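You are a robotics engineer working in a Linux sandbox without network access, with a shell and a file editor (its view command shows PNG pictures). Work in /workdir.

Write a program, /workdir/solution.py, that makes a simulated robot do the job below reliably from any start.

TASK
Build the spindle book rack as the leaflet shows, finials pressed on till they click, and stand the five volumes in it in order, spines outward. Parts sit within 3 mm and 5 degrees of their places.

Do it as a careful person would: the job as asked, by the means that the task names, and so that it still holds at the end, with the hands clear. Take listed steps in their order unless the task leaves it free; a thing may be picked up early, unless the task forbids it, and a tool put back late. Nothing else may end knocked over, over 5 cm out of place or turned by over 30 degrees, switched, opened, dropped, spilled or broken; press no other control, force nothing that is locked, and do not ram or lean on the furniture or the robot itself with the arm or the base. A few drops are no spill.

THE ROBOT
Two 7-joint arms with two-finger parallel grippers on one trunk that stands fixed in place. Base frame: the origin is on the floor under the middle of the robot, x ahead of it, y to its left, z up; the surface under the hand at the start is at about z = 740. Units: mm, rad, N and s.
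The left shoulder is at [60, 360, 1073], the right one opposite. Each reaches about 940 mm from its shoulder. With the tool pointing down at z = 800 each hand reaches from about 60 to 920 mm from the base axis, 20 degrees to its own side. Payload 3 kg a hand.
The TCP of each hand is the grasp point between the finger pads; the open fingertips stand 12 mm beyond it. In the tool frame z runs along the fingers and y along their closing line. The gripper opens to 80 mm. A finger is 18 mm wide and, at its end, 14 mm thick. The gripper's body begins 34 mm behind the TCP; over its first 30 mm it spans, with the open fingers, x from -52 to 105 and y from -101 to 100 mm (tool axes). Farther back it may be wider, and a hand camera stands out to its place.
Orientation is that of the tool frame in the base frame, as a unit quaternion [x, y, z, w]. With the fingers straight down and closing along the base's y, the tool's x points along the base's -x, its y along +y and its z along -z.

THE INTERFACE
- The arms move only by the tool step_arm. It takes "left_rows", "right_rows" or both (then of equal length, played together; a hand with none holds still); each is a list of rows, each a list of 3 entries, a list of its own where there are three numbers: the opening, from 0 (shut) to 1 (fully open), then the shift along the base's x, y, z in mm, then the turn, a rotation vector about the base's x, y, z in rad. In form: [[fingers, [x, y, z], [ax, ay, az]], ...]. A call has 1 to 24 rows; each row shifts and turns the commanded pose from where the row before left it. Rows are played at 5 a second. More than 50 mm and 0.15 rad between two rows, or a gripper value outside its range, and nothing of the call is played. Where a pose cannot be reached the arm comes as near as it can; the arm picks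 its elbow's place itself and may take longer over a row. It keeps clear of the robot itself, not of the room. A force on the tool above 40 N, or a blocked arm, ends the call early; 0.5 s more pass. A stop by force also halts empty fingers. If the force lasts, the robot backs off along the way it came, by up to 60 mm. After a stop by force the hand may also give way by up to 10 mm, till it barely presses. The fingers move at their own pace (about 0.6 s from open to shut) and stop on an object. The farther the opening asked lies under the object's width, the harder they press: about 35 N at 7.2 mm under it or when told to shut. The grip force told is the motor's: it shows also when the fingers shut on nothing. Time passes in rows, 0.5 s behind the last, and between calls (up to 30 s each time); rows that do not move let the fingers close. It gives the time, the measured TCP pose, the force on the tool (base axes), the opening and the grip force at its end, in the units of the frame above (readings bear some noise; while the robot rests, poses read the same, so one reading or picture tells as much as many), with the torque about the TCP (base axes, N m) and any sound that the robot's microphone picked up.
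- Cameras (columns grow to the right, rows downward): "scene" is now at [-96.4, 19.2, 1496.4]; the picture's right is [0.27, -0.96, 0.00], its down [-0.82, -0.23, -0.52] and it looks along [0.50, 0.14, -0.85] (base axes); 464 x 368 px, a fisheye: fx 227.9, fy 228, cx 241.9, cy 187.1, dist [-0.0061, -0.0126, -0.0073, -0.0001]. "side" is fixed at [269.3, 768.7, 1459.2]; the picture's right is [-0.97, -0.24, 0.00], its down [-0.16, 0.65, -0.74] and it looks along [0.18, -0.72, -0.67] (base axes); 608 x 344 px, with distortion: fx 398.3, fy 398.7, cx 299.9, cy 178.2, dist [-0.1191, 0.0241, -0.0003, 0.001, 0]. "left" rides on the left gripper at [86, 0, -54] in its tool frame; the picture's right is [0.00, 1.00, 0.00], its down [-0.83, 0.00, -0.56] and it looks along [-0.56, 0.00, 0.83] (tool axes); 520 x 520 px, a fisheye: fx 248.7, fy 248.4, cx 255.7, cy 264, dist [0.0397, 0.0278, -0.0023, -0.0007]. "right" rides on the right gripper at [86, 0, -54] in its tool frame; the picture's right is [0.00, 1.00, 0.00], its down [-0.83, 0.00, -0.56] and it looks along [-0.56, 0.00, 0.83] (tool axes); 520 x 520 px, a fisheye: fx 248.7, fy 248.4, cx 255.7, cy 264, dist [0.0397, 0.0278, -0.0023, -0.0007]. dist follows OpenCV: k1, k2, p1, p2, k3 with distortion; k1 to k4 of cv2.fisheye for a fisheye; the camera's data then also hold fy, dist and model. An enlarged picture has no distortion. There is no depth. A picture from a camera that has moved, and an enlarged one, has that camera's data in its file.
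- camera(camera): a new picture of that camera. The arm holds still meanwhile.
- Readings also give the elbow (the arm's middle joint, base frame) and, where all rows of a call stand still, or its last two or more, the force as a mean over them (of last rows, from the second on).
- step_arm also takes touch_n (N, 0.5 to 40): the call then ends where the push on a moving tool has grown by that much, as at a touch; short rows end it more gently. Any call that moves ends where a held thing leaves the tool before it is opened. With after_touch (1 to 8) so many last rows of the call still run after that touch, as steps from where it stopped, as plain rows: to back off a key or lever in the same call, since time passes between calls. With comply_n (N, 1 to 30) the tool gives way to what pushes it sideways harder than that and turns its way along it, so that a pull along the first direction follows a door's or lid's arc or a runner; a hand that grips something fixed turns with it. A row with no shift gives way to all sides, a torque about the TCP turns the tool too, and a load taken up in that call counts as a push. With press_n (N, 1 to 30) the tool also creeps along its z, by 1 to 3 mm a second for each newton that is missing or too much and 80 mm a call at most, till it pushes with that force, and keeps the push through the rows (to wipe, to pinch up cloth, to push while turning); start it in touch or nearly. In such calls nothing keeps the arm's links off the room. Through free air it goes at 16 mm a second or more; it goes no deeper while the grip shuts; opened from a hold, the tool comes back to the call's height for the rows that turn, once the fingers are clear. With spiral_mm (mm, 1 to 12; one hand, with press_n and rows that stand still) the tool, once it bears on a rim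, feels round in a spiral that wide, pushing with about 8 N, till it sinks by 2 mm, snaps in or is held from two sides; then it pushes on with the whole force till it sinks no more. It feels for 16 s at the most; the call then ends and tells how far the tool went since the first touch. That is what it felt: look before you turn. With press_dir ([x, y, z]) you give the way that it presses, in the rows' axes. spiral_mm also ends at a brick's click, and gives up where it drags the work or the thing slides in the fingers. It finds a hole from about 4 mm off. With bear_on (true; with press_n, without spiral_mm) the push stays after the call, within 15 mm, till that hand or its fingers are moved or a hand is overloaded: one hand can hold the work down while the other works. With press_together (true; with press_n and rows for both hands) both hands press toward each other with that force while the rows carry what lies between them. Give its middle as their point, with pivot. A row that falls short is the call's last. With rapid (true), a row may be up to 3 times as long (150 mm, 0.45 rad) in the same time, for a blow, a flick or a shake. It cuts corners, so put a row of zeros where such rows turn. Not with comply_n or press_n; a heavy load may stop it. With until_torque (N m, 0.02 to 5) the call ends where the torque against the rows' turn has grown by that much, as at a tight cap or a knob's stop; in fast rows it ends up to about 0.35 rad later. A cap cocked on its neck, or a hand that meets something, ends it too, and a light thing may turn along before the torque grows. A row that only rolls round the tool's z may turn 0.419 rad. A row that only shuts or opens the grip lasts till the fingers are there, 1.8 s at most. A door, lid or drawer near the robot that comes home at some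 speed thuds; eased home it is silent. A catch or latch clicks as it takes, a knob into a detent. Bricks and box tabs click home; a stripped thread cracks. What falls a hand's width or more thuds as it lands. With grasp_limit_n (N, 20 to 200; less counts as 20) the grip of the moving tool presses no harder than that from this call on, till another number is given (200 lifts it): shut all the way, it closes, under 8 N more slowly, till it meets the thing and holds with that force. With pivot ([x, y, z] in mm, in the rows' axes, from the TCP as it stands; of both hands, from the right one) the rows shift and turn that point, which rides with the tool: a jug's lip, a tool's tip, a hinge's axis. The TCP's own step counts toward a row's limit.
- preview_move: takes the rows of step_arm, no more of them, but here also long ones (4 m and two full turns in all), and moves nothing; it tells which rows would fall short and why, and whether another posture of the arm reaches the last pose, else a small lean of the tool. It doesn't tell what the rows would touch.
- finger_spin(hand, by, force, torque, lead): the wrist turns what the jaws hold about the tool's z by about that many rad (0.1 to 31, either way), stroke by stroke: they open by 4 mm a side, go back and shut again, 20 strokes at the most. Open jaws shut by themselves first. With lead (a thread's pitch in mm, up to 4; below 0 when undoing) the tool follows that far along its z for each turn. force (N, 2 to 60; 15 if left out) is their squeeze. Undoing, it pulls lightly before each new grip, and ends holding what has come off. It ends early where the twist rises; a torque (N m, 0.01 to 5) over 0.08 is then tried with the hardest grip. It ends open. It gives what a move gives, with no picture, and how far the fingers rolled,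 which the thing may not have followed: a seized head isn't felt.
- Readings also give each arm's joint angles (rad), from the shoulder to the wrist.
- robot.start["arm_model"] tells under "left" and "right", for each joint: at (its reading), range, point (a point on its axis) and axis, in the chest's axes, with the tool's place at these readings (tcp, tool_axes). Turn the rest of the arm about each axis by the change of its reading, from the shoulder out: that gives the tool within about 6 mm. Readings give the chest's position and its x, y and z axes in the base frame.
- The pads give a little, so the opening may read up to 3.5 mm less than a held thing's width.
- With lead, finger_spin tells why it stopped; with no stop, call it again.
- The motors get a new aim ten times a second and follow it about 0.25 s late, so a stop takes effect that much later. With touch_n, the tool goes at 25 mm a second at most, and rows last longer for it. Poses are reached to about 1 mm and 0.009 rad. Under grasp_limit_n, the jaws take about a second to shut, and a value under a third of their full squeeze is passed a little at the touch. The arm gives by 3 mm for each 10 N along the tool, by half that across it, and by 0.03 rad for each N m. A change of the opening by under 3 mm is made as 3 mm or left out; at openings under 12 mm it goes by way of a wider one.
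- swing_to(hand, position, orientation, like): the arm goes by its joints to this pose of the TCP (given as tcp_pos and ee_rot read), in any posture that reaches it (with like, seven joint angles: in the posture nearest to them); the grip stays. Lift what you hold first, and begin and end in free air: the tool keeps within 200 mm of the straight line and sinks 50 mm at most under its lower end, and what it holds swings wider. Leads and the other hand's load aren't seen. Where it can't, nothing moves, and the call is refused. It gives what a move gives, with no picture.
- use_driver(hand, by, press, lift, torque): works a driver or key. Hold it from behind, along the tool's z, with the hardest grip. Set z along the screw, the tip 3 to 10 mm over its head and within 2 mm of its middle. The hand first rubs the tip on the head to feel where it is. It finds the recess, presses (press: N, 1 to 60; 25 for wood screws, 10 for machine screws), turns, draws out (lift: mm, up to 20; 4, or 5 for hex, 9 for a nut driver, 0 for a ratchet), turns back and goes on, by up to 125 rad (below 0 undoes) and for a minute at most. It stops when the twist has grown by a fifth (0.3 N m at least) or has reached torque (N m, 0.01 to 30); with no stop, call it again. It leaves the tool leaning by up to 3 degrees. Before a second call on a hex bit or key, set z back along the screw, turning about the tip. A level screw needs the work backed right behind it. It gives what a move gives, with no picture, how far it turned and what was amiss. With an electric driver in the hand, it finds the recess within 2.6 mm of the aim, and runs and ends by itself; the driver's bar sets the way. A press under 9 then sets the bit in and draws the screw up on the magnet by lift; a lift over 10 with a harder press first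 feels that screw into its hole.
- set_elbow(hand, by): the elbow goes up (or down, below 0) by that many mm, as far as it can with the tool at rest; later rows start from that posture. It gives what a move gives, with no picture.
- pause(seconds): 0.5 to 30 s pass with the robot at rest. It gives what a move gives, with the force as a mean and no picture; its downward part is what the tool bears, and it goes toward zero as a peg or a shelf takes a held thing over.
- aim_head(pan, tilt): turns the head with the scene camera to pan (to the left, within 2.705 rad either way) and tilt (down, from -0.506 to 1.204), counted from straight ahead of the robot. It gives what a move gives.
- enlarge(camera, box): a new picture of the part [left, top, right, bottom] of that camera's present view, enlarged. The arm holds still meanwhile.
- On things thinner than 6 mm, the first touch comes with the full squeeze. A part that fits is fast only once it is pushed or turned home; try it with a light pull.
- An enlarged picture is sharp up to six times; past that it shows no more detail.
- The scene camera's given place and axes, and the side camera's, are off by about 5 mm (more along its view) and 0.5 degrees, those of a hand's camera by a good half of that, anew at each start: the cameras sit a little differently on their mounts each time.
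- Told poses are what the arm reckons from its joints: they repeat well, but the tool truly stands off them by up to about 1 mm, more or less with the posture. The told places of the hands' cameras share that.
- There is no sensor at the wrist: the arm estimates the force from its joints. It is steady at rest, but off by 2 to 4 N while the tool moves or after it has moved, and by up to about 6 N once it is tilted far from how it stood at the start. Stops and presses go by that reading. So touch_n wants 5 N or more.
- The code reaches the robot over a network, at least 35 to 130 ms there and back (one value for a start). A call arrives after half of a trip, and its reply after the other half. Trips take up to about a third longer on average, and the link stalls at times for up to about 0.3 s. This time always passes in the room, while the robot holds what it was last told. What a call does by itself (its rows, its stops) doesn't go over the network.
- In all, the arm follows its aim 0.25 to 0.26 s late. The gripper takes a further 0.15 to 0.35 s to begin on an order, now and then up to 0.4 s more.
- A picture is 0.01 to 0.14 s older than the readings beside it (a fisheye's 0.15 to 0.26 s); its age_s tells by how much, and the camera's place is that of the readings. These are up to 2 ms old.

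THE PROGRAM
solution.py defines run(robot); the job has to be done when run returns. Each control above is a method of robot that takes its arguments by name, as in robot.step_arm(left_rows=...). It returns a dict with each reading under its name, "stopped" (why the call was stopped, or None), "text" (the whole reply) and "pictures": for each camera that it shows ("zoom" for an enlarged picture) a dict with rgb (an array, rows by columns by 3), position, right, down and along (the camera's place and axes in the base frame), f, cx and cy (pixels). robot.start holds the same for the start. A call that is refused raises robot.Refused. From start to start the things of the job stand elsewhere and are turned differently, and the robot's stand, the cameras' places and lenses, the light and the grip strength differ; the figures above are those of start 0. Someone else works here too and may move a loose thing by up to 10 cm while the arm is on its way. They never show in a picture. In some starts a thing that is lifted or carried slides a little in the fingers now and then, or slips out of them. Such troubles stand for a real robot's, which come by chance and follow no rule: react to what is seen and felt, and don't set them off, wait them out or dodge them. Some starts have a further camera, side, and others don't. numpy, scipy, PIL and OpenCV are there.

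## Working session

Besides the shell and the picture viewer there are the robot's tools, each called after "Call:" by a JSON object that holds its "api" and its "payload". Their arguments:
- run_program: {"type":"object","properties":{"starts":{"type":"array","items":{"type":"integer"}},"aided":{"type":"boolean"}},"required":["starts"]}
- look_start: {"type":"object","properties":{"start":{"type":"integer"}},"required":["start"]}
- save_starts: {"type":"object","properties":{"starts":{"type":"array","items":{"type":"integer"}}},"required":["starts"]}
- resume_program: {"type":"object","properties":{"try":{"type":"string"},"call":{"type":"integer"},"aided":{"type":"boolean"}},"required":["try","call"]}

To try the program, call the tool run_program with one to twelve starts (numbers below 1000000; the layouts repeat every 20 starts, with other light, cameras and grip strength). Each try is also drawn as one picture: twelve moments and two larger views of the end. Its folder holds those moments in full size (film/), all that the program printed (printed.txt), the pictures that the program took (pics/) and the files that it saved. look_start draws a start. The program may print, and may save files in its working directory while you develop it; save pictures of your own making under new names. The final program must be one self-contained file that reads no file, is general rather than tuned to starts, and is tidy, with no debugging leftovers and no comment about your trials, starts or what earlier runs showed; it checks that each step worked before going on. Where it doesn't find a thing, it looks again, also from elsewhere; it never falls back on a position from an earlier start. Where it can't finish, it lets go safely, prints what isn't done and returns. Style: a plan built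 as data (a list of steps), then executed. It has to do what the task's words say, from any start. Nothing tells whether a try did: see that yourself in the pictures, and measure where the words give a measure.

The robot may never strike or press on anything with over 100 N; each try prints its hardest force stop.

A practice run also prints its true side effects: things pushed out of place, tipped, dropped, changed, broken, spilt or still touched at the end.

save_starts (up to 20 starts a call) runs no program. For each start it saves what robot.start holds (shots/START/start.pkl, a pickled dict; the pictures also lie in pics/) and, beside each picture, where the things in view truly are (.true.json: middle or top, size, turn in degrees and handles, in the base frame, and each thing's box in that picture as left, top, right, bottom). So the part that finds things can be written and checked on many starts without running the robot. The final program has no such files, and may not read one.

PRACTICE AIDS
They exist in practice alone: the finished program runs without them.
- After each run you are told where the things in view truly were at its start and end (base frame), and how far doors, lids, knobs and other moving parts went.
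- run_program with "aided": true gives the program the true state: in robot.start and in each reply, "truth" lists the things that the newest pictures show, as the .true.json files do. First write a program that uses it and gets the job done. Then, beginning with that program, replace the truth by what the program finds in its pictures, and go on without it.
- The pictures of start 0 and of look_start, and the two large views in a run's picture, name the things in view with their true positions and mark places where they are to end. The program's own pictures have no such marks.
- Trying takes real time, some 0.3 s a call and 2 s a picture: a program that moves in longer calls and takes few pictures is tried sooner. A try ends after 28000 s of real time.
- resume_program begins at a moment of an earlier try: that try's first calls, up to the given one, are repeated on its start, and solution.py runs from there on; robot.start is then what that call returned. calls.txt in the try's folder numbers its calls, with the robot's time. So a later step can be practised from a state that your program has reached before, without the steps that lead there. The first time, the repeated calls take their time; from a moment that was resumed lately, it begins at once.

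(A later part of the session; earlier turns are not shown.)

```bash
cd /workdir; cat dev/src/60_job.py dev/src/70_run.py
```

```text
# ---------------------------------------------------------------- doing the job

TRIES = 16


class Job:
    def __init__(self, robot):
        self.robot = robot
        self.hands = [Hand(robot, "right"), Hand(robot, "left")]
        self.world = World()

    # ------------------------------------------------------------ moving

    def straighten(self, hand):
        """Brings an arm whose elbow has strayed back into its usual posture, as far as there is room for that."""
        if hand.strays():
            hand.lift_elbow()
        if hand.strays():
            body, obstacles = hand.body(), self.world.obstacles(hand.load)
            up = shift(z=max(0.0, CLEAR_HEIGHTS[1] - body.lowest(hand.pose)))
            swing = up @ hand.kinematics.forward(np.linspace(hand.angles, hand.posture(), 12))[0]
            if body.gaps(swing, obstacles).min() > 30 and hand.reaches([up @ hand.pose]):
                hand.line(up @ hand.pose)
                hand.swing_back()

    def move(self, hand, goal):
        """Brings the hand to goal by a free way."""
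        front = self.world.leaflet[0, 3] if self.world.leaflet is not None else np.inf
        for legs in routes(hand, goal, self.world.obstacles(hand.load) + hand.other_arm, front):
            if len(legs) == 1 or hand.reaches(*legs):
                break
        else:
            hand.give_up(goal, f"the {hand.name} hand finds no free way")
        stopped = (hand.play([pose for leg in legs[:-1] for pose in leg + leg[-1:]])
                   or distance(hand.pose, goal) + angle(hand.pose, goal) > 3 and not hand.feel_to(goal, 20, 12, 3))
        if stopped:
            hand.give_up(goal, f"the {hand.name} hand was stopped on its way", 5)

    def park(self, hand):
        if distance(hand.pose, hand.home) > 20:
            self.straighten(hand)
            self.move(hand, hand.home)
            self.straighten(hand)

    def travel(self, hand, goal):
        """Brings the hand to goal, with the other one out of its way."""
        self.park(self.hands[hand is self.hands[0]])
        self.straighten(hand)
        self.move(hand, goal)

    def look_from(self, hand, x, y, z):
        self.travel(hand, hand.upright_at((x, y, z)))
        return hand.look()

    # ------------------------------------------------------------ looking round

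    def find_base(self):
        hand = self.hands[0]
        for x, y in ((400, -40), (520, 60), (400, 200), (520, -200)):
            found = find_rack(self.world, [self.look_from(hand, x, y, 1080)], WHOLE_TABLE, 2.5)
            if found.support > SEEN:
                self.world.rack = found.pose
                return
        raise Trouble("the base is not to be seen")

    def calibrate(self, hand):
        x, y, _ = where(self.world.rack)
        station = hand.upright_at((min(x - 60, 620), y, 980))
        base_views, finger_views = [], []
        for roll, opening in ((0, 80), (80, 24), (160, 52)):
            hand.set_fingers(opening)
            self.travel(hand, station @ turn(Z, hand.side * roll))
            base_views.append(hand.look(BASE.boxes.grown(15).at(self.world.rack).corners()))
            finger_views.append((hand.look(fingers(hand.gap)[::3].grown(8).at(hand.pose).corners()), hand.gap))
        found = calibrate_camera(hand, self.world.rack, base_views, finger_views)
        if found.support < 0.65:
            raise Trouble(f"the {hand.name} camera could not be calibrated")
        self.world.rack = found.pose

    def tour(self, hand):
        """Views of the hand's side of the table."""
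        x, y, _ = where(self.world.rack)
        hand.set_fingers(80)
        stations = ([(-20, 20), (-130, 90), (-10, 260), (-240, 150)] if hand.side > 0 else
                    [(-20, -20), (-130, -90), (-10, -250), (-20, -440), (-200, -420), (-240, -150)])
        return [self.look_from(hand, x + dx, y + dy, 1000) for dx, dy in stations]

    def survey(self):
        world = self.world = World()
        self.find_base()
        tours = []
        for hand in self.hands:
            self.calibrate(hand)
            tours.append(self.tour(hand))
        right, left = tours
        for part in ("divider", "spindle"):
            world.things += [Thing(part, pose) for pose in find_holder(world, right, part)]
        world.things += name_volumes(world, left, find_holder(world, left, "volume"), table_tint(world, left))
        find_backdrop(world, right[:3] + left[:2])
        find_missing(world, right + left)
        find_spots(world, right + left, table_tint(world, right + left))

    def look_round(self):
        """Checks all that is known of the loose parts, and looks for those that are missing."""
        world = self.world
        views = [view for hand in self.hands for view in self.tour(hand)]
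        for thing in world.lying():
            found = fit(thing.kind.shape, thing.pose, views, (1.5, 1.5, 1.5, 1, 1, 1), world.screens(thing))
            if found.support < GLIMPSED:
                world.lose(thing)
        find_missing(world, views)

    def views_of(self, boxes):
        """Enlarged views of what lies in these boxes, from several sides."""
        x, y, _ = boxes.middle()
        hand, views = self.hands[bool(y > self.world.rack[1, 3])], []
        hand.set_fingers(80)
        for dx, dy in ((-60, 0), (30, -110), (90, 0), (30, 110)):
            with contextlib.suppress(Trouble):
                self.travel(hand, hand.upright_at((min(x + dx, self.world.leaflet[0, 3] - 70), y + dy, 1010)))
                views.append(hand.look(boxes.corners()))
        if len(views) < 2:
            raise Trouble("the hand does not get a view")
        return views

    def examine_rails(self):
        """Finds out which way round each loose short rail lies."""
        for thing in self.world.loose("short rail"):
            if not thing.examined:
                found = match_short_rail(thing.pose, self.views_of(thing.boxes.grown(12)), self.world.screens(thing))
                self.confirm(thing, found)
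                thing.examined = True

    def confirm(self, thing, found):
        """Takes a thing to lie as it was found, unless it is not to be seen there."""
        unmoved = distance(found.pose, thing.pose) < 2.5
        if found.support < (GLIMPSED if unmoved or self.world.over_rack(thing) else SEEN):
            self.world.lose(thing)
            raise Trouble(f"the {thing.part} is not where it was")
        thing.pose = found.pose

    def search(self, lost, reach):
        """Looks for a lost part within reach of where it was, and makes sure of it from close by."""
        world, shape = self.world, lost.kind.shape
        low, high = around(shift(*lost.boxes.middle()), reach)
        views = self.views_of(Boxes.spanning((low[0], high[0], low[1], high[1], TABLE, TABLE + 90)))
        for thing in world.loose():
            if world.lodged(thing) and length(thing.boxes.middle()[:2] - lost.boxes.middle()[:2]) < 120:
                find_leaning(world, views, thing)
        for match in find_fallen(world, views, lost.kind, (low, high))[:3]:
            if match.support > 0.3:
                close = self.views_of(shape.boxes.grown(12).at(match.pose))
                found = best(match_fallen(shape, match.pose @ guise, close, world.screens(), doubt)
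                             for guise in lost.kind.guises() for doubt in (0.3, 1))
                new = not world.knows(lost.kind, found.pose)
                if new and found.support > GLIMPSED and world.holds_up(shape.boxes, found, 4):
                    return world.add(lost.part, levelled(shape, found.pose))

    def recover(self, count):
        """Gets the hands clear after a trouble, and finds out how things stand."""
        world = self.world
        for hand in self.hands:
            hand.settle()
            if hand.dropped():
                hand.load.pose = hand.load_pose()
                world.lose(hand.load)
                hand.load = None
            if not hand.load and hand.opening == 0:
                hand.set_fingers(hand.gap + Grip.play)
            if hand.body().gaps(hand.pose, world.obstacles(hand.load))[0] < 10:
                hand.rise(LOOK_RISE)
        if len(world.spots) and not any(hand.load for hand in self.hands):
            with contextlib.suppress(Trouble):
                self.travel(self.hands[0], self.hands[0].upright_at((*where(world.rack)[:2] - (70, 0), 1020)))
                self.watch_rack(self.hands[0])
            for thing in world.lost[::-1]:
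                if world.missing(thing.part):
                    self.search(thing, 110 + 40 * (count % 3))
            if any(map(world.missing, KINDS)):
                self.look_round()
            world.lost = [thing for thing in world.lost if world.missing(thing.part)]

    def attempt(self, step, *arguments):
        """Does a step of the plan; after a trouble it takes stock and tries again, content with less and less room."""
        urgency = 0
        for hand in self.hands:
            hand.setbacks.clear()
        for count in range(TRIES):
            for hand in self.hands:
                hand.clearance = np.interp(urgency, (2, 6), (2, -1))
            try:
                if count:
                    self.recover(count - 1)
                return step(self, *arguments)
            except (Trouble, self.robot.Refused) as trouble:
                urgency += 3 if isinstance(trouble, Cramped) else 1
                if count == TRIES - 1:
                    raise

    # ------------------------------------------------------------ taking and leaving

    def sight(self, hand, thing):
        """Measures a thing from close by."""
        shape, screens = thing.kind.shape, self.world.screens(thing)
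        views = [hand.look(thing.boxes.grown(12).corners())]
        if shape is FINIAL and thing.pose[2, 2] < 0.7:
            self.confirm(thing, match_finial(thing.pose, views, screens))
        else:
            self.confirm(thing, match_resting(shape, thing.pose, views, screens))

    def approach(self, thing, way, opening):
        """Brings the hand close over a thing, and gives the way's tool pose for where the thing is then seen."""
        hand, planned = way.hand, thing.pose
        hand.set_fingers(opening)
        self.travel(hand, above(way.tool, LOOK_RISE * (2 if thing.kind.shape is LONG_RAIL else 1)))
        self.sight(hand, thing)
        tool = thing.pose @ inverse(planned) @ way.tool
        if distance(tool, way.tool) > 5 or angle(tool, way.tool) > 12:
            raise Trouble(f"the {thing.part} lies otherwise than it did")
        hand.line(above(tool, 25))
        return tool

    def grasp(self, thing, way):
        """Shuts the jaws on a thing where it stands."""
        hand, thing.pose = way.hand, way.target
        tool = self.approach(thing, way, way.grip.width + way.grip.play)
        if not hand.feel_to(tool, 8, 8, 2):
            hand.give_up(tool, f"the fingers met something on their way to the {thing.part}", 3)
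        hand.width = way.grip.width
        hand.set_fingers(0)
        if not -3.5 < hand.gap - hand.width < 2:
            self.world.lose(thing)
            hand.give_up(tool, f"the jaws missed the {thing.part}", 3)

    def take(self, thing, way):
        hand = way.hand
        self.grasp(thing, way)
        miss = inverse(hand.pose) @ thing.pose @ way.grip.pose
        miss = frame(where(miss) * (1, 0, 1), spin(rotvec(miss[:3, :3]) * Y))  # the jaws square the rest
        hand.load, hand.held, hand.knocked = thing, miss @ inverse(way.grip.pose), False
        hand.source = Way(0.0, hand, tool=hand.pose, target=thing.pose)
        if hand.line(above(hand.pose, 25), 8):
            raise Trouble(f"the {thing.part} did not come along")

    def let_go(self, hand):
        thing = hand.load
        thing.pose, hand.load = hand.load_pose(), None
        hand.set_fingers(hand.width + LEAVE_PLAY)
        hand.rise(max(LOOK_RISE, thing.boxes.corners()[:, 2].max() + 10 - fingers(hand.gap).lowest(hand.pose)))
        return thing

    def set_down(self, way):
        hand = way.hand
        self.travel(hand, shift(z=25) @ way.tool)
        hand.look()
        hand.line(shift(z=-1) @ way.target @ inverse(hand.held), 4, touch_n=6)
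        thing = self.let_go(hand)
        thing.pose = way.target
        self.sight(hand, thing)

    def relocate(self, thing, take, leave):
        self.take(thing, take)
        self.set_down(leave)

    def empty_hands(self):
        for hand in self.hands:
            if hand.load:
                self.set_down(hand.source)

    # ------------------------------------------------------------ the rack

    def measure_rack(self, views, about=np.eye(4), enough=0.33):
        """Fits the rack to the views, most closely at the pose about in its own frame; gives whether it is there."""
        world = self.world
        firm = [seat for seat in SEATS if seat not in VOLUME_SEATS]
        start = shift(z=TABLE - world.rack[2, 3]) @ world.rack @ about
        found = fit(world.rack_shape(firm).at(inverse(about)), start, views, (2, 2, 0.6, 0, 0, 0.8),
                    world.screens(BASE, *map(world.seated, firm)))
        if found.support > enough:
            world.move_rack(found.pose @ inverse(about))
        return found.support > enough

    def watch_rack(self, hand):
        """Looks whether the rack stands where it stood, and else for where it has gone."""
        world, before = self.world, self.world.rack
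        views = [hand.look()]
        if not self.measure_rack(views, enough=SEEN):
            found = find_rack(world, views, around(before, 130))
            for dx, dy in ((-130, 0), (-40, 100), (-40, -100)):
                if found.support < (GLIMPSED if distance(found.pose, before) < 5 else SEEN):
                    views.append(self.look_from(hand, *where(before)[:2] + (dx, dy), 1080))
                    found = find_rack(world, views, around(before, 130))
            if found.support < GLIMPSED:
                raise Trouble("the rack is not to be seen")
            if distance(found.pose, before) + angle(found.pose, before) > 6:
                world.move_rack(found.pose)
            self.measure_rack(views)
        return len(views) == 1 and distance(before, world.rack) < 5 and angle(before, world.rack) < 2

    def draw_rack(self, goal):
        world = self.world
        way = way_to_draw(world, self.hands, goal)
        if way.cost == np.inf:
            raise Cramped("there is no room for the fingers behind the base")
        hand, hook = way.hand, inverse(world.rack) @ way.tool
        hand.set_fingers(80)
        self.travel(hand, shift(z=100) @ way.tool)
        if not self.watch_rack(hand):
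            raise Trouble("the rack is not where it was")
        self.move(hand, shift(z=25) @ world.rack @ hook)
        if not hand.feel_to(world.rack @ hook, 5, 8, 4):
            raise Trouble("the fingers met something behind the base")
        tools = rack_path(world.rack, shift(-HOOK_PLAY - 6) @ goal) @ hook
< truncated lines 314-347 >
..., self.hands, thing).cost == np.inf:
            take, leave = way_to_lay(self.world, self.hands, thing)
            if take.cost < np.inf:
                self.relocate(thing, take, leave)
        way = way_to_roll(self.world, self.hands, thing)
        if way.cost < np.inf:
            self.roll(thing, way)
        return way.cost < np.inf

    def put_within_reach(self, thing, later, seat):
        """Moves a thing such that, in the later world, it can be taken to this seat; gives whether that was done."""
        world = self.world
        if thing.rolled:
            return self.right(thing)
        if not world.lodged(thing) and not can_take(world, self.hands, thing):
            way = way_to_push(world, self.hands, thing)
            if way.cost < np.inf:
                self.push(thing, way)
        take, leave = detour(world, later, self.hands, thing, seat)
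        if take.cost < np.inf:
            self.relocate(thing, take, leave)
        return take.cost < np.inf

    def clear(self, goal):
        """Moves the loose parts that the rack will run into on its way to goal, or hide there."""
        world = self.world
        for thing in 2 * world.lying():
            seat = first_seat(world, thing)
            later = world.before(seat, goal, thing)
            in_path = BASE.boxes.gaps(rack_path(world.rack, goal), thing.boxes).min() < 10
            now, then = (take_costs(some, self.hands, thing, [thing.pose])[0] for some in (world, later))
            if in_path or then >= max(8, now + 2):
                self.put_within_reach(thing, later, seat)

    def make_room(self):
        """Sees to it that the hands will have room at every seat and every loose part."""
        self.empty_hands()
        self.examine_rails()
        for _ in range(4):
            goal = roomy_pose(self.world, self.hands)
            self.clear(goal)
            if distance(goal, self.world.rack) < 1:
                return
            self.draw_rack(goal)

    # ------------------------------------------------------------ fitting the parts

    def fetch(self, seat):
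        """Takes a part for this seat, first of all one that lies on the rack, and gives the hand that holds it."""
        world = self.world
        self.examine_rails()
        things = [thing for thing in world.loose(seat.part) if world.over_rack(thing)]
        if not things and not shortlist(lambda hand: ways_to_seat(world, hand, seat), self.hands):
            self.make_room()
        things = things or world.loose(seat.part)
        if not things:
            raise Trouble(f"no {seat.part} is to be seen")
        for _ in range(5):
            way, thing = min(((direct_way(world, self.hands, thing, seat), thing) for thing in things),
                             key=lambda pair: pair[0].cost + world.place_in_line(pair[1]))
            if way.cost < np.inf:
                self.take(thing, way)
                return way.hand
            if not any(self.put_within_reach(thing, world, seat) for thing in things):
                break
        if any(thing in world.lying() for thing in things):
            self.make_room()
        for thing in things:
            if 0.1 < thing.pose[2, 2] < 0.99:  # what leans may have slid down since it was seen
                world.lose(thing)
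        raise Cramped(f"the {seat.part} cannot be got at")

    def bring(self, hand, seat):
        """Carries the load to above its seat, and gives the way to let it down."""
        world, thing = self.world, hand.load
        for _ in range(3):
            way = cheapest(ways_to_seat(world, hand, seat, thing, [Grip(inverse(hand.held), hand.width)]))
            if way.cost == np.inf:
                self.empty_hands()
                raise Cramped(f"there is no room for the hand at the {seat.name}")
            way.target = inverse(world.rack) @ way.target
            height = max(CLEAR_HEIGHTS[seat in VOLUME_SEATS] - hand.body().lowest(way.tool), thing.kind.mouth + 25)
            self.travel(hand, shift(z=height) @ way.tool)
            if self.watch_rack(hand):
                return way
        raise Trouble("the rack does not stay in its place")

    def over(self, hand, way, height):
        """The tool's pose that holds the load that far over its seat."""
        return shift(z=height) @ self.world.rack @ way.target @ inverse(hand.held)

    def misplacement(self, hand, way):
        """The load's pose, counted from its seat."""
        return inverse(self.world.rack @ way.target) @ hand.load_pose()

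    def look_at_mouth(self, hand, way):
        kind = hand.load.kind
        return hand.look(kind.shape.boxes.grown(14).at(self.world.rack @ way.target @ shift(z=kind.mouth)).corners())

    def measure_pin(self, views, seat):
        """Shifts the rack to where the views show the pin of this finial's seat; gives whether they do."""
        world = self.world
        found = fit(PIN, world.rack @ seat.pose, views, (2.5, 2.5, 1, 0, 0, 0))
        if found.support > GLIMPSED:
            world.move_rack(found.pose @ inverse(seat.pose))
        return found.support > GLIMPSED

    def aim(self, hand, seat, way):
        """Brings the load squarely over the mouth of its seat."""
        world, mouth = self.world, hand.load.kind.mouth
        self.move(hand, self.over(hand, way, mouth + 16))
        sides = []
        if seat in RAIL_SEATS + FINIAL_SEATS:
            for aside in (-25, 25):
                pose = self.over(hand, way, mouth + 16) @ shift(y=aside)
                if hand.body().gaps(pose, world.obstacles(hand.load))[0] > 6:
                    hand.line(pose)
                    sides.append(self.look_at_mouth(hand, way))
            hand.line(self.over(hand, way, mouth + 16))
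        for height in (8, 5, 5):
            views = sides + [self.look_at_mouth(hand, way)]
            if not (self.measure_pin(views, seat) if seat in FINIAL_SEATS else self.measure_rack(views, seat.pose)):
                raise Trouble("the rack is not where it was")
            error = self.misplacement(hand, way)
            if height == 5 and length(error[:2, 3]) < 0.8 and angle(error, np.eye(4)) < 1.2:
                break
            hand.line(self.over(hand, way, mouth + height))

    def insert(self, hand, way):
        """Feels the load into its seat, and gives whether it went in. A rail may tip in the jaws instead. Once a short
        one is on both pins it is drawn outward and to the front, for the lap joint's shoulders to pass each other."""
        kind, outward = hand.load.kind, np.sign(way.target[0, 3])
        drawn = self.world.rack[:2, :2] @ (2 * outward, -2.3) * (kind.shape is SHORT_RAIL)
        for aside in [(0, 0)] + [far * side[:2] for far in (1.5, 3) for side in (X, -X, Y, -Y)]:
            target = shift(*aside) @ self.over(hand, way, 0)
            hand.line(shift(z=kind.mouth + 2) @ target)
            heights = np.linspace(kind.mouth, way.release, 7)
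            hand.play([shift(*drawn * (z < 11.5), z) @ target for z in heights], touch_n=14)
            if kind.shape in (LONG_RAIL, SHORT_RAIL):
                hand.knocked = True
                self.look_at_mouth(hand, way)
            error = self.misplacement(hand, way)
            highest = apply(error, [-56 * X, 56 * X])[:, 2].max()
            if highest < max(0.6 * kind.mouth, way.release + 3.5) and angle(error, np.eye(4)) < 3.5:
                return True
        return False

    def shelve(self, hand, way):
        """Feels a volume into its bay and lets it down, leaning it for the finger to get past the one to its left."""
        mouth = hand.load.kind.mouth
        for aside in (0, 2, -2, 4, -4):
            place = self.world.rack @ way.target @ shift(aside)
            hand.line(place @ shift(z=mouth + 2) @ inverse(hand.held))
            if not hand.line(place @ shift(z=26) @ inverse(hand.held), 4, touch_n=10):
                break
            hand.rise(5)
        else:
            return False
        for lean in (1, 2):
            tool = place @ shift(-0.4 * lean) @ turn(Y, lean) @ inverse(hand.held)
            hand.line(shift(z=24) @ tool)
            hand.line(shift(z=0.5) @ tool, 4, touch_n=8)
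            if hand.pose[2, 3] - tool[2, 3] < 5:
                break
        return True

    def push_on(self, hand, way):
        """Feels a finial onto its pin along the camera's line of sight, pushes it home and gives whether it went on."""
        mouth, target = hand.load.kind.mouth, self.over(hand, way, 0)
        sight = unit(np.cross(target[:3, 1], Z))
        for off in (0, 1.3, -1.3, 2.6, -2.6, 3.9, -3.9):
            tool = shift(*off * sight) @ target
            hand.line(shift(z=mouth + 3) @ tool)
            hand.line(tool, 2, touch_n=7)
            if hand.pose[2, 3] - target[2, 3] < 3.2:
                hand.line(shift(z=-11) @ tool, 1.5, touch_n=28)
                return True
            hand.rise(target[2, 3] + mouth + 3 - hand.pose[2, 3])
        return False

    def inspect(self, hand, seat):
        """The pose of the part in this seat, counted from its place; None if it is not seen there."""
        world, thing = self.world, self.world.seated(seat)
        view = hand.look(thing.kind.shape.boxes.grown(25).at(thing.pose).corners())
        self.measure_rack([view], seat.pose)
        if seat in VOLUME_SEATS:
            found = fit(thing.kind.shape, thing.pose, [view], (1.5, 3, 1, 0.5, 1.5, 1), world.screens(thing))
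        else:
            found = refit(thing.kind.shape, thing.pose, [view], (1.5, 3, 3, 3, 3, 1), [shift(z=z) for z in (0, 6, 12)],
                          world.screens(thing))
        return inverse(thing.pose) @ found.pose if found.support > GLIMPSED else None

    def place(self, seat):
        """Puts a part into this seat, and gives whether it plainly sits right. A lap joint hides that from view."""
        if any(hand.load and hand.load.part != seat.part for hand in self.hands):
            self.empty_hands()
        hand = next((hand for hand in self.hands if hand.load), None) or self.fetch(seat)
        clicks = hand.clicks
        lower = self.push_on if seat in FINIAL_SEATS else self.shelve if seat in VOLUME_SEATS else self.insert
        for _ in range(2):
            way = self.bring(hand, seat)
            self.aim(hand, seat, way)
            if lower(hand, way):
                break
            hand.rise(20)
        else:
            self.empty_hands()
            raise Trouble(f"the {seat.name} does not go in")
        thing = self.let_go(hand)
        thing.seat, thing.pose = seat, self.world.rack @ seat.pose
        plain = hand.clicks > clicks if seat in FINIAL_SEATS else seat.part != "short rail"
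        return plain and seat.holds(self.inspect(hand, seat))

    def press(self, seat):
        """Presses a part home with the shut fingers. Gives how much too high it is felt to sit, and how it is seen."""
        world, thing = self.world, self.world.seated(seat)
        way = way_to_press(world, self.hands, thing)
        if way.cost == np.inf:
            raise Cramped(f"there is no room to press on the {seat.name}")
        hand, tool = way.hand, inverse(world.rack) @ way.tool
        hand.set_fingers(0)
        self.travel(hand, shift(z=LOOK_RISE) @ way.tool)
        self.watch_rack(hand)
        self.move(hand, shift(z=LOOK_RISE) @ world.rack @ tool)
        self.inspect(hand, seat)
        tool = world.rack @ tool
        hand.line(shift(z=20) @ tool)
        hand.line(shift(z=-14) @ tool, 2, touch_n=32 if seat in FINIAL_SEATS else 12)
        felt = hand.pose[2, 3] - tool[2, 3]
        hand.line(shift(z=LOOK_RISE) @ tool)
        return felt, self.inspect(hand, seat)

    def install(self, seat):
        """Sees to it that this seat has its part, and that the part sits right."""
        world = self.world
        if not world.seated(seat) and self.place(seat):
            return
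        thing, (felt, seen) = world.seated(seat), self.press(seat)
        if -6 < felt < 2.8 and (seat not in VOLUME_SEATS or seen is None or seat.holds(seen)):
            return
        if felt <= -6 or seen is None:
            world.lose(thing)
            raise Trouble(f"the {seat.name} is not in its place")
        if seat not in FINIAL_SEATS or length(seen[:2, 3]) > 7:  # pulling at a finial on its pin would wreck the rack
            thing.seat, thing.pose, thing.examined = None, thing.pose @ seen, False
        raise Trouble(f"the {seat.name} does not sit right")

    def dig_out(self, thing):
        """Gets a thing that lies in the rack back onto the table, and first the fitted parts that are in the way.
        One that is due next and can be taken is left there."""
        world = self.world
        out = blockers(world, self.hands, thing)
        due = next(seat for seat in SEATS if not world.seated(seat))
        for part in out + [thing] if out or thing.part != due.part else ():
            self.empty_hands()
            seat, part.seat = part.seat or first_seat(world, part), None
            if not self.put_within_reach(part, world.before(seat, world.rack, part), seat):
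                raise Cramped(f"the {part.part} cannot be got out of the rack")

    def build_up_to(self, seat):
        """Fills this seat, and before it those whose parts had to come out again."""
        world = self.world
        for thing in world.loose():
            if world.over_rack(thing) and not any(thing is hand.load for hand in self.hands):
                self.dig_out(thing)
        for due in SEATS[:SEATS.index(seat) + 1]:
            if due is seat or not world.seated(due):
                self.install(due)

    def withdraw(self):
        self.empty_hands()
        for hand in self.hands:
            self.park(hand)

    def abandon(self):
        """Puts any load back, or else down on what lies under it, and takes the hands away."""
        with contextlib.suppress(Trouble, self.robot.Refused):
            self.attempt(Job.withdraw)
        for hand in self.hands:
            with contextlib.suppress(Trouble, self.robot.Refused):
                if hand.load:
                    hand.line(shift(z=TABLE - hand.body().lowest(hand.pose)) @ hand.pose, 5, touch_n=6)
                    self.let_go(hand)


# ---------------------------------------------------------------- the plan

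PLAN = [
    ("find the parts", Job.survey),
    ("make room for the hands", Job.make_room),
    *[(f"fit {seat.name}", Job.build_up_to, seat) for seat in SEATS],
    ("take the hands away", Job.withdraw),
]


def run(robot):
    job = Job(robot)
    for done, (name, *step) in enumerate(PLAN):
        try:
            job.attempt(*step)
        except Exception as trouble:  # whatever it was, the hands let go safely
            job.abandon()
            print(f"Could not {name}: {trouble}.")
            print("Not done:", ", ".join(name for name, *_ in PLAN[done:]))
            return
    print("The rack is built and the five volumes stand in it.")
```

```bash
cd /workdir; sed -n 312,350p dev/src/60_job.py; cat dev/src/45_hand.py dev/src/50_world.py
```

```text
            raise Trouble("the fingers met something behind the base")
        tools = rack_path(world.rack, shift(-HOOK_PLAY - 6) @ goal) @ hook
        hand.play(list(tools), touch_n=35)
        world.move_rack(shift(HOOK_PLAY + 5) @ flat(*where(hand.pose @ inverse(hook))[:2], TABLE, heading(goal)))
        hand.line(shift(HOOK_PLAY + 2) @ hand.pose)
        hand.rise(100)
        self.watch_rack(hand)

    def push(self, thing, way):
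        """Pushes a thing over the table with the fingers behind it."""
        hand, motion = way.hand, way.target @ inverse(thing.pose)
        tool = self.approach(thing, way, way.grip.width)
        if not hand.feel_to(tool, 3, 6, 2.5):
            hand.give_up(tool, f"the fingers did not get behind the {thing.part}", 3)
        start = hand.pose
        hand.line(motion @ start, 8, touch_n=15)
        thing.pose = shift(*where(hand.pose)[:2] - where(start)[:2]) @ thing.pose
        hand.rise(LOOK_RISE)
        self.sight(hand, thing)

    def roll(self, thing, way):
        """Rolls a rail onto its next face: a fingertip bears on its edge and follows it down as the foot slips back."""
        hand, edge, height = way.hand, inverse(thing.pose) @ way.target, way.target[2, 3] - TABLE
        tool = self.approach(thing, way, way.grip.width)
        if not hand.feel_to(tool, 3, 6, 2.5):
            hand.give_up(tool, f"the finger did not get onto the {thing.part}", 3)
        pivot = thing.pose @ edge @ shift(z=-height)
        arc = np.array([apply(pivot @ turn(Y, swing), (-ROLL_HOLD, 0, height)) for swing in (0, 0, *range(0, 71, 7))])
        hand.play([shift(*point - arc[0] - 3 * Z) @ tool for point in arc], touch_n=20)
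        thing.pose = pivot @ shift(-8) @ turn(Y, 90) @ inverse(pivot) @ thing.pose
        hand.rise(LOOK_RISE + 10)
        self.sight(hand, thing)

    def right(self, thing):
        """Gets a rolled rail a face nearer to its foot; gives whether that was done."""
        if way_to_roll(self.world, self.hands, thing).cost == np.inf:
            take, leave = way_to_lay(self.world, self.hands, thing)
            if take.cost < np.inf:
                self.relocate(thing, take, leave)
class Trouble(Exception):
    """A step did not go as planned."""


class Cramped(Trouble):
    """There is no room for a step."""


class Hand:
    """One arm with its gripper and camera."""

    def __init__(self, robot, name):
        self.robot, self.name = robot, name
        self.kinematics = Kinematics(robot.start["arm_model"][name], np.array(robot.start["chest position"]))
        self.side = self.kinematics.side
        self.home = pointing((160, 720 * self.side, 1020), 75 * self.side)
        self.other_arm = PARKED_ARM.at(flat(60, -360 * self.side, 0, -60 * self.side))
        self.read(robot.start)
        self.opening = min(self.gap, 80.0)
        self.lens = robot.start["pictures"][name]
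        self.mount = inverse(self.pose) @ camera_pose(self.lens)  # the camera's pose in the tool's frame
        self.clicks = 0  # how many it has heard
        self.setbacks = []  # tool poses at which it came to grief, each with how much to shun it
        self.clearance = 2.0  # the least gap to other things that a plan may leave
        self.load = None  # the thing in the jaws
        self.held = None  # its pose in the tool's frame
        self.knocked = False  # whether it has met something since it was taken
        self.width = 0.0  # of what the jaws were last shut on
        self.source = None  # the way back to where it was taken

    def read(self, reply):
        self.reply = reply
        self.pose = frame(reply[self.name + "_tcp_pos"], Rotation.from_quat(reply[self.name + "_ee_rot"]).as_matrix())
        self.gap = reply[self.name + "_finger_gap"]
        self.angles = np.array(reply[self.name + "_joint angles"])

    def rows(self, poses):
        """The rows that lead through these poses, counted from where the tool truly is."""
        return {self.name + "_rows": [
            [self.opening / 80, (where(b) - where(a)).tolist(), rotvec(b[:3, :3] @ a[:3, :3].T).tolist()]
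            for a, b in zip([self.pose, *poses], poses)]}

    def reaches(self, *legs):
        """Whether the robot itself expects to get through these legs of poses."""
        every = sum(map(len, legs)) // (25 - len(legs)) + 1
        some = [pose for leg in legs for pose in leg[::-every][::-1]]
        return "fall short" not in self.robot.preview_move(**self.rows(some))["text"]

    def play(self, poses, **options):
        """Goes through the poses, one a row. Gives the reason for a stop, if there was one."""
        start = self.pose
        for first in range(0, len(poses), 24):
            some = poses[first:first + 24]
            self.read(self.robot.step_arm(**self.rows(some), **options))
            self.clicks += any(sound in str(self.reply.get("heard")) for sound in ("snap", "click"))
            if self.dropped():
                raise Trouble(f"the {self.load.part} slipped out of the jaws")
            if self.reply["stopped"]:
                self.knocked = True
                return self.reply["stopped"]
            if "out of reach" in self.reply["text"] and distance(self.pose, some[-1]) + angle(self.pose, some[-1]) > 4:
                self.retrace([start, *poses[:first + len(some)]])
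                self.give_up(poses[-1], f"the {self.name} arm does not reach that far")
        return None

    def retrace(self, poses):
        """Goes some way back along these poses, from the one at which the arm got stuck."""
        stuck = np.argmin([distance(self.pose, pose) + angle(self.pose, pose) for pose in poses])
        back = poses[max(stuck - 1, 0)::-1]
        self.read(self.robot.step_arm(**self.rows((self.kinematics.between(self.pose, back[0]) + back[1:])[:24])))

    def give_up(self, pose, reason, cost=np.inf):
        self.setbacks.append((pose, cost))
        raise Trouble(reason)

    def line(self, goal, step=25.0, **options):
        return self.play(self.kinematics.between(self.pose, goal, step) + [goal], **options)

    def feel_to(self, goal, step, force, slack):
        """Goes toward goal until a touch, and gives whether it got within slack of it."""
        return not self.line(goal, step, touch_n=force) or distance(self.pose, goal) < slack

    def rise(self, by, step=15.0):
        return self.line(shift(z=by) @ self.pose, step)

    def set_fingers(self, opening, **options):
        self.opening = float(np.clip(opening, 0, 80))
        self.play([self.pose], **options)

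    def settle(self):
        self.read(self.robot.pause(seconds=0.5))

    def posture(self):
        """The joint angles that the planning counts on for the present pose."""
        return self.kinematics.solve(self.pose)[0][0]

    def strays(self):
        return abs(self.angles - self.posture())[2] > 0.5

    def lift_elbow(self):
        self.read(self.robot.set_elbow(hand=self.name, by=400))

    def swing_back(self):
        """Takes the posture that is counted on; meanwhile the tool leaves its place a little."""
        with contextlib.suppress(self.robot.Refused):
            self.read(self.robot.swing_to(hand=self.name, position=where(self.pose).tolist(),
                                          like=self.posture().tolist(), orientation=self.reply[self.name + "_ee_rot"]))

    def body(self):
        """The room that the hand takes, with its load, in the tool's frame."""
        body = PALM + fingers(max(self.gap, self.opening))
        return body + self.load.kind.shape.boxes.at(self.held) if self.load else body

    def upright_at(self, position):
        """A pose at or near this position that points down as steeply as the arm's reach allows."""
        poses = np.array([pointing(position + ahead * X, 0, tilt)
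                          for ahead in (0, 40, -40, 80, -80, 160, -160) for tilt in (0, -10, -20, -30)])
        return poses[np.argmax(self.kinematics.solve(poses)[1] > 0.15)]

    def look(self, points=None):
        """A new view, enlarged to these points if there are any. It also shows how the load sits."""
        self.settle()  # pictures lag
        if points is None:
            picture = self.robot.camera(camera=self.name)["pictures"][self.name]
        else:
            spots = pixels(self.lens, apply(inverse(self.pose @ self.mount), points))
            size = self.lens["rgb"].shape[1::-1]
            middle, half = (spots.max(0) + spots.min(0)) / 2, np.maximum(np.ptp(spots, axis=0) / 2, 40)
            low = np.clip(middle - half, 0, np.subtract(size, 80))
            box = [*low, *np.clip(middle + half, low + 80, size)]
            picture = self.robot.enlarge(camera=self.name, box=[float(v) for v in box])["pictures"]["zoom"]
        view = View(picture, self.pose, self.mount, (PALM[:1].grown(-1) + fingers(self.gap).grown(0.5)).at(self.pose))
        if self.load:
            self.measure_load(view)
            view.blinds += self.load.kind.shape.boxes.grown(1).at(self.load.pose)
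        return view

    def load_pose(self):
        return self.pose @ self.held

    def dropped(self):
        return self.load and self.gap < self.width / 2

    def measure_load(self, view):
        """Finds how the load sits in the jaws: it may have slid along them and turned about their closing line."""
        if self.load.kind.shape is FINIAL:
            self.measure_finial(view)
        else:
            self.measure_part(view)
        self.load.pose = self.load_pose()

    def measure_finial(self, view):
        ball = self.load_pose() @ BALL
        if view.enlarged and view.covers(apply(ball, [(0, -9, -9), (0, 9, -9)])).all():
            found = refit(FINIAL.at(inverse(BALL)), ball, [view], (3, 0.7, 2, 2.5, 6, 0),
                          [turn(Y, swing) for swing in (0, -15, 15)])
            change = inverse(ball) @ found.pose
            change[0, 3] *= abs(change[0, 3] - 1) > 3  # only its size tells how far it is from the camera, and not well
            if found.support > SEEN:
                self.held = self.held @ BALL @ change @ inverse(BALL)

    def measure_part(self, view):
        """Left to itself a part only slides straight down; it takes a knock to shift it otherwise or to turn it."""
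        down = unit(-self.pose[2, :3] * (1, 0, 1))
        slide = self.pose @ frame(rotation=np.array([np.cross(Y, down), Y, down]).T)
        held = inverse(slide) @ self.load_pose()
        starts = [shift(z=far) for far in (0, 6, 12, 18)] + [turn(Y, swing) for swing in (-6, 6) if self.knocked]
        spread = (1.5, 0.3, 2.5, 0, 2, 0) if self.knocked else (0, 0.3, 2.5, 0, 0, 0)
        found = refit(self.load.kind.shape.at(held), slide, [view], spread, starts)
        if found.support > GLIMPSED and abs(apply(inverse(slide), where(found.pose))[1]) < 1.5:
            self.held = inverse(self.pose) @ found.pose @ held


# ---------------------------------------------------------------- what is known of the table

@dataclass(eq=False)
class Thing:
    """A part, where it was last seen, and its seat once it is in the rack."""
    part: str
    pose: np.ndarray
    seat: Seat = None
    examined: bool = False  # whether it is known which way round it lies

    @property
    def kind(self):
        return KINDS[self.part]

    @property
    def boxes(self):
        return self.kind.shape.boxes.at(self.pose)

    @property
    def rolled(self):
        """Whether it is a rail that lies on its side or on its back."""
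        return any(self.kind.rolls) and self.pose[2, 2] < 0.5

    def stages(self):
        """Its kind's stages; a rolled rail has but one, on the face that it lies on."""
        if not self.rolled:
            return self.kind.stages
        rest = turn(X, 90 * round(np.arctan2(*self.pose[2, 1:3]) / (np.pi / 2))) @ shift(z=-7)
        _, width, height = np.ptp(self.kind.shape.boxes.at(rest).corners(), axis=0)
        rest = shift(z=height / 2) @ rest
        return [(rest, low_grips(rest, width, [(x, 0) for x in (0, -25, 25, -45, 45)], (0, 180), (0, -20, 20)))]


class World:
    def __init__(self):
        self.rack = None
        self.leaflet = None
        self.things = []
        self.lost = []  # things as they were last known, before they fell or were not found there
        self.holders = Shape(Boxes())
        self.places = {}  # where parts stand in each holder
        self.backdrop = Boxes()
        self.spots = np.zeros((0, 2))

    def seated(self, seat):
        return next((thing for thing in self.things if thing.seat is seat), None)

    def loose(self, part=None):
        return [thing for thing in self.things if not thing.seat and part in (None, thing.part)]

    def lying(self):
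        """The loose parts that lie on the table itself."""
        return [thing for thing in self.loose() if thing.kind.shape.boxes.lowest(thing.pose) < TABLE + 3]

    def lodged(self, thing):
        """Whether a thing sticks in a slot or a hole of a holder or of the base."""
        return thing.kind.shape.boxes.gaps(thing.pose, self.holders.boxes + BASE.boxes.at(self.rack))[0] < -3.5

    def place_in_line(self, thing):
        """A holder is emptied from the end nearest the rack, so that nothing is carried over parts that stand in it."""
        return distance(thing.pose, self.rack) / 30 if self.lodged(thing) else 0.0

    def over_rack(self, thing):
        return (np.abs(apply(inverse(self.rack), thing.boxes.middle())[:2]) < (124, 78)).all()

    def lose(self, thing):
        self.things.remove(thing)
        self.lost.append(thing)

    def add(self, part, pose):
        """Takes note of a part that was found. If it looks alike both ways round, it is turned as it last was."""
        for lost in self.lost:
            if lost.part == part and not lost.kind.shape.turned:
                pose = min(pose, pose @ turn(Z, 180), key=lambda pose: angle(pose, lost.pose))
        seat = next((seat for seat in SEATS if seat.part == part and not self.seated(seat)), None)
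        place = self.rack @ seat.pose
        sits = distance(pose, place) < 3 and min(angle(pose @ turned, place) for turned in KINDS[part].turns()) < 9
        self.things.append(Thing(part, place, seat) if sits else Thing(part, pose))

    def missing(self, part):
        return sum(seat.part == part for seat in SEATS) - sum(thing.part == part for thing in self.things)

    def move_rack(self, pose):
        self.rack = pose
        for thing in self.things:
            if thing.seat:
                thing.pose = pose @ thing.seat.pose

    def rack_shape(self, seats=SEATS):
        return Shape.joined([BASE] + [thing.kind.shape.at(thing.seat.pose)
                                      for thing in self.things if thing.seat in seats])

    def solids(self, which, but, rack):
        """The boxes or the cores of all that stands on the table, but for some things or the base."""
        solids = [getattr(thing.kind.shape, which).at(thing.pose) for thing in self.things
                  if thing not in but and (rack or not thing.seat)]
        if rack and self.rack is not None and BASE not in but:
            solids.append(getattr(BASE, which).at(self.rack))
        return sum(solids, getattr(self.holders, which))

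    def obstacles(self, *but, rack=True):
        return self.solids("boxes", but, rack) + self.backdrop

    def screens(self, *but, rack=True):
        return self.solids("cores", but, rack)

    def bears(self, boxes, poses):
        """For each pose, whether these boxes would lie well on the table top."""
        corners = (poses[:, :2, :3] @ boxes.corners()[::2].T + poses[:, :2, 3:]).swapaxes(1, 2)
        return KDTree(self.spots).query(corners)[0].max(-1) < 36

    def holds_up(self, boxes, match, slack):
        """Whether these boxes can lie as they were found: not in the table, touching something, and sunk into nothing
        but a slot or a hole. The more plainly they show, the less the last two count."""
        pose, height = match.pose, boxes.lowest(match.pose) - TABLE
        if height < -slack or self.screens().distances(apply(pose, boxes.middle())).min() == 0 and pose[2, 2] < 0.7:
            return False
        slack += 45 * max(0.0, match.support - SEEN)
        gaps = boxes.gaps([pose, shift(z=8) @ pose, pose @ shift(z=14)], self.obstacles())
        return min(height, gaps[0]) < slack and (gaps.max() if pose[2, 2] > 0.3 else gaps[0]) > -slack

    def knows(self, kind, pose):
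        """Whether a thing of this kind is already known to lie about like that."""
        middle = kind.shape.boxes.middle()
        return any(thing.kind is kind and length(apply(thing.pose, middle) - apply(pose, middle)) < 17
                   and thing.pose[:3, 2] @ pose[:3, 2] > 0.9 for thing in self.things)

    def before(self, seat, rack, spare=None):
        """The world as it will be when this seat's turn comes, with the rack at that pose and one thing spared."""
        world = copy.copy(self)
        world.things = [thing if thing is spare else copy.copy(thing) for thing in self.things]
        for earlier in SEATS[:SEATS.index(seat)]:
            free = [thing for thing in world.loose(earlier.part) if thing is not spare]
            if free and not world.seated(earlier):
                free[0].seat = earlier
        world.move_rack(rack)
        return world
```

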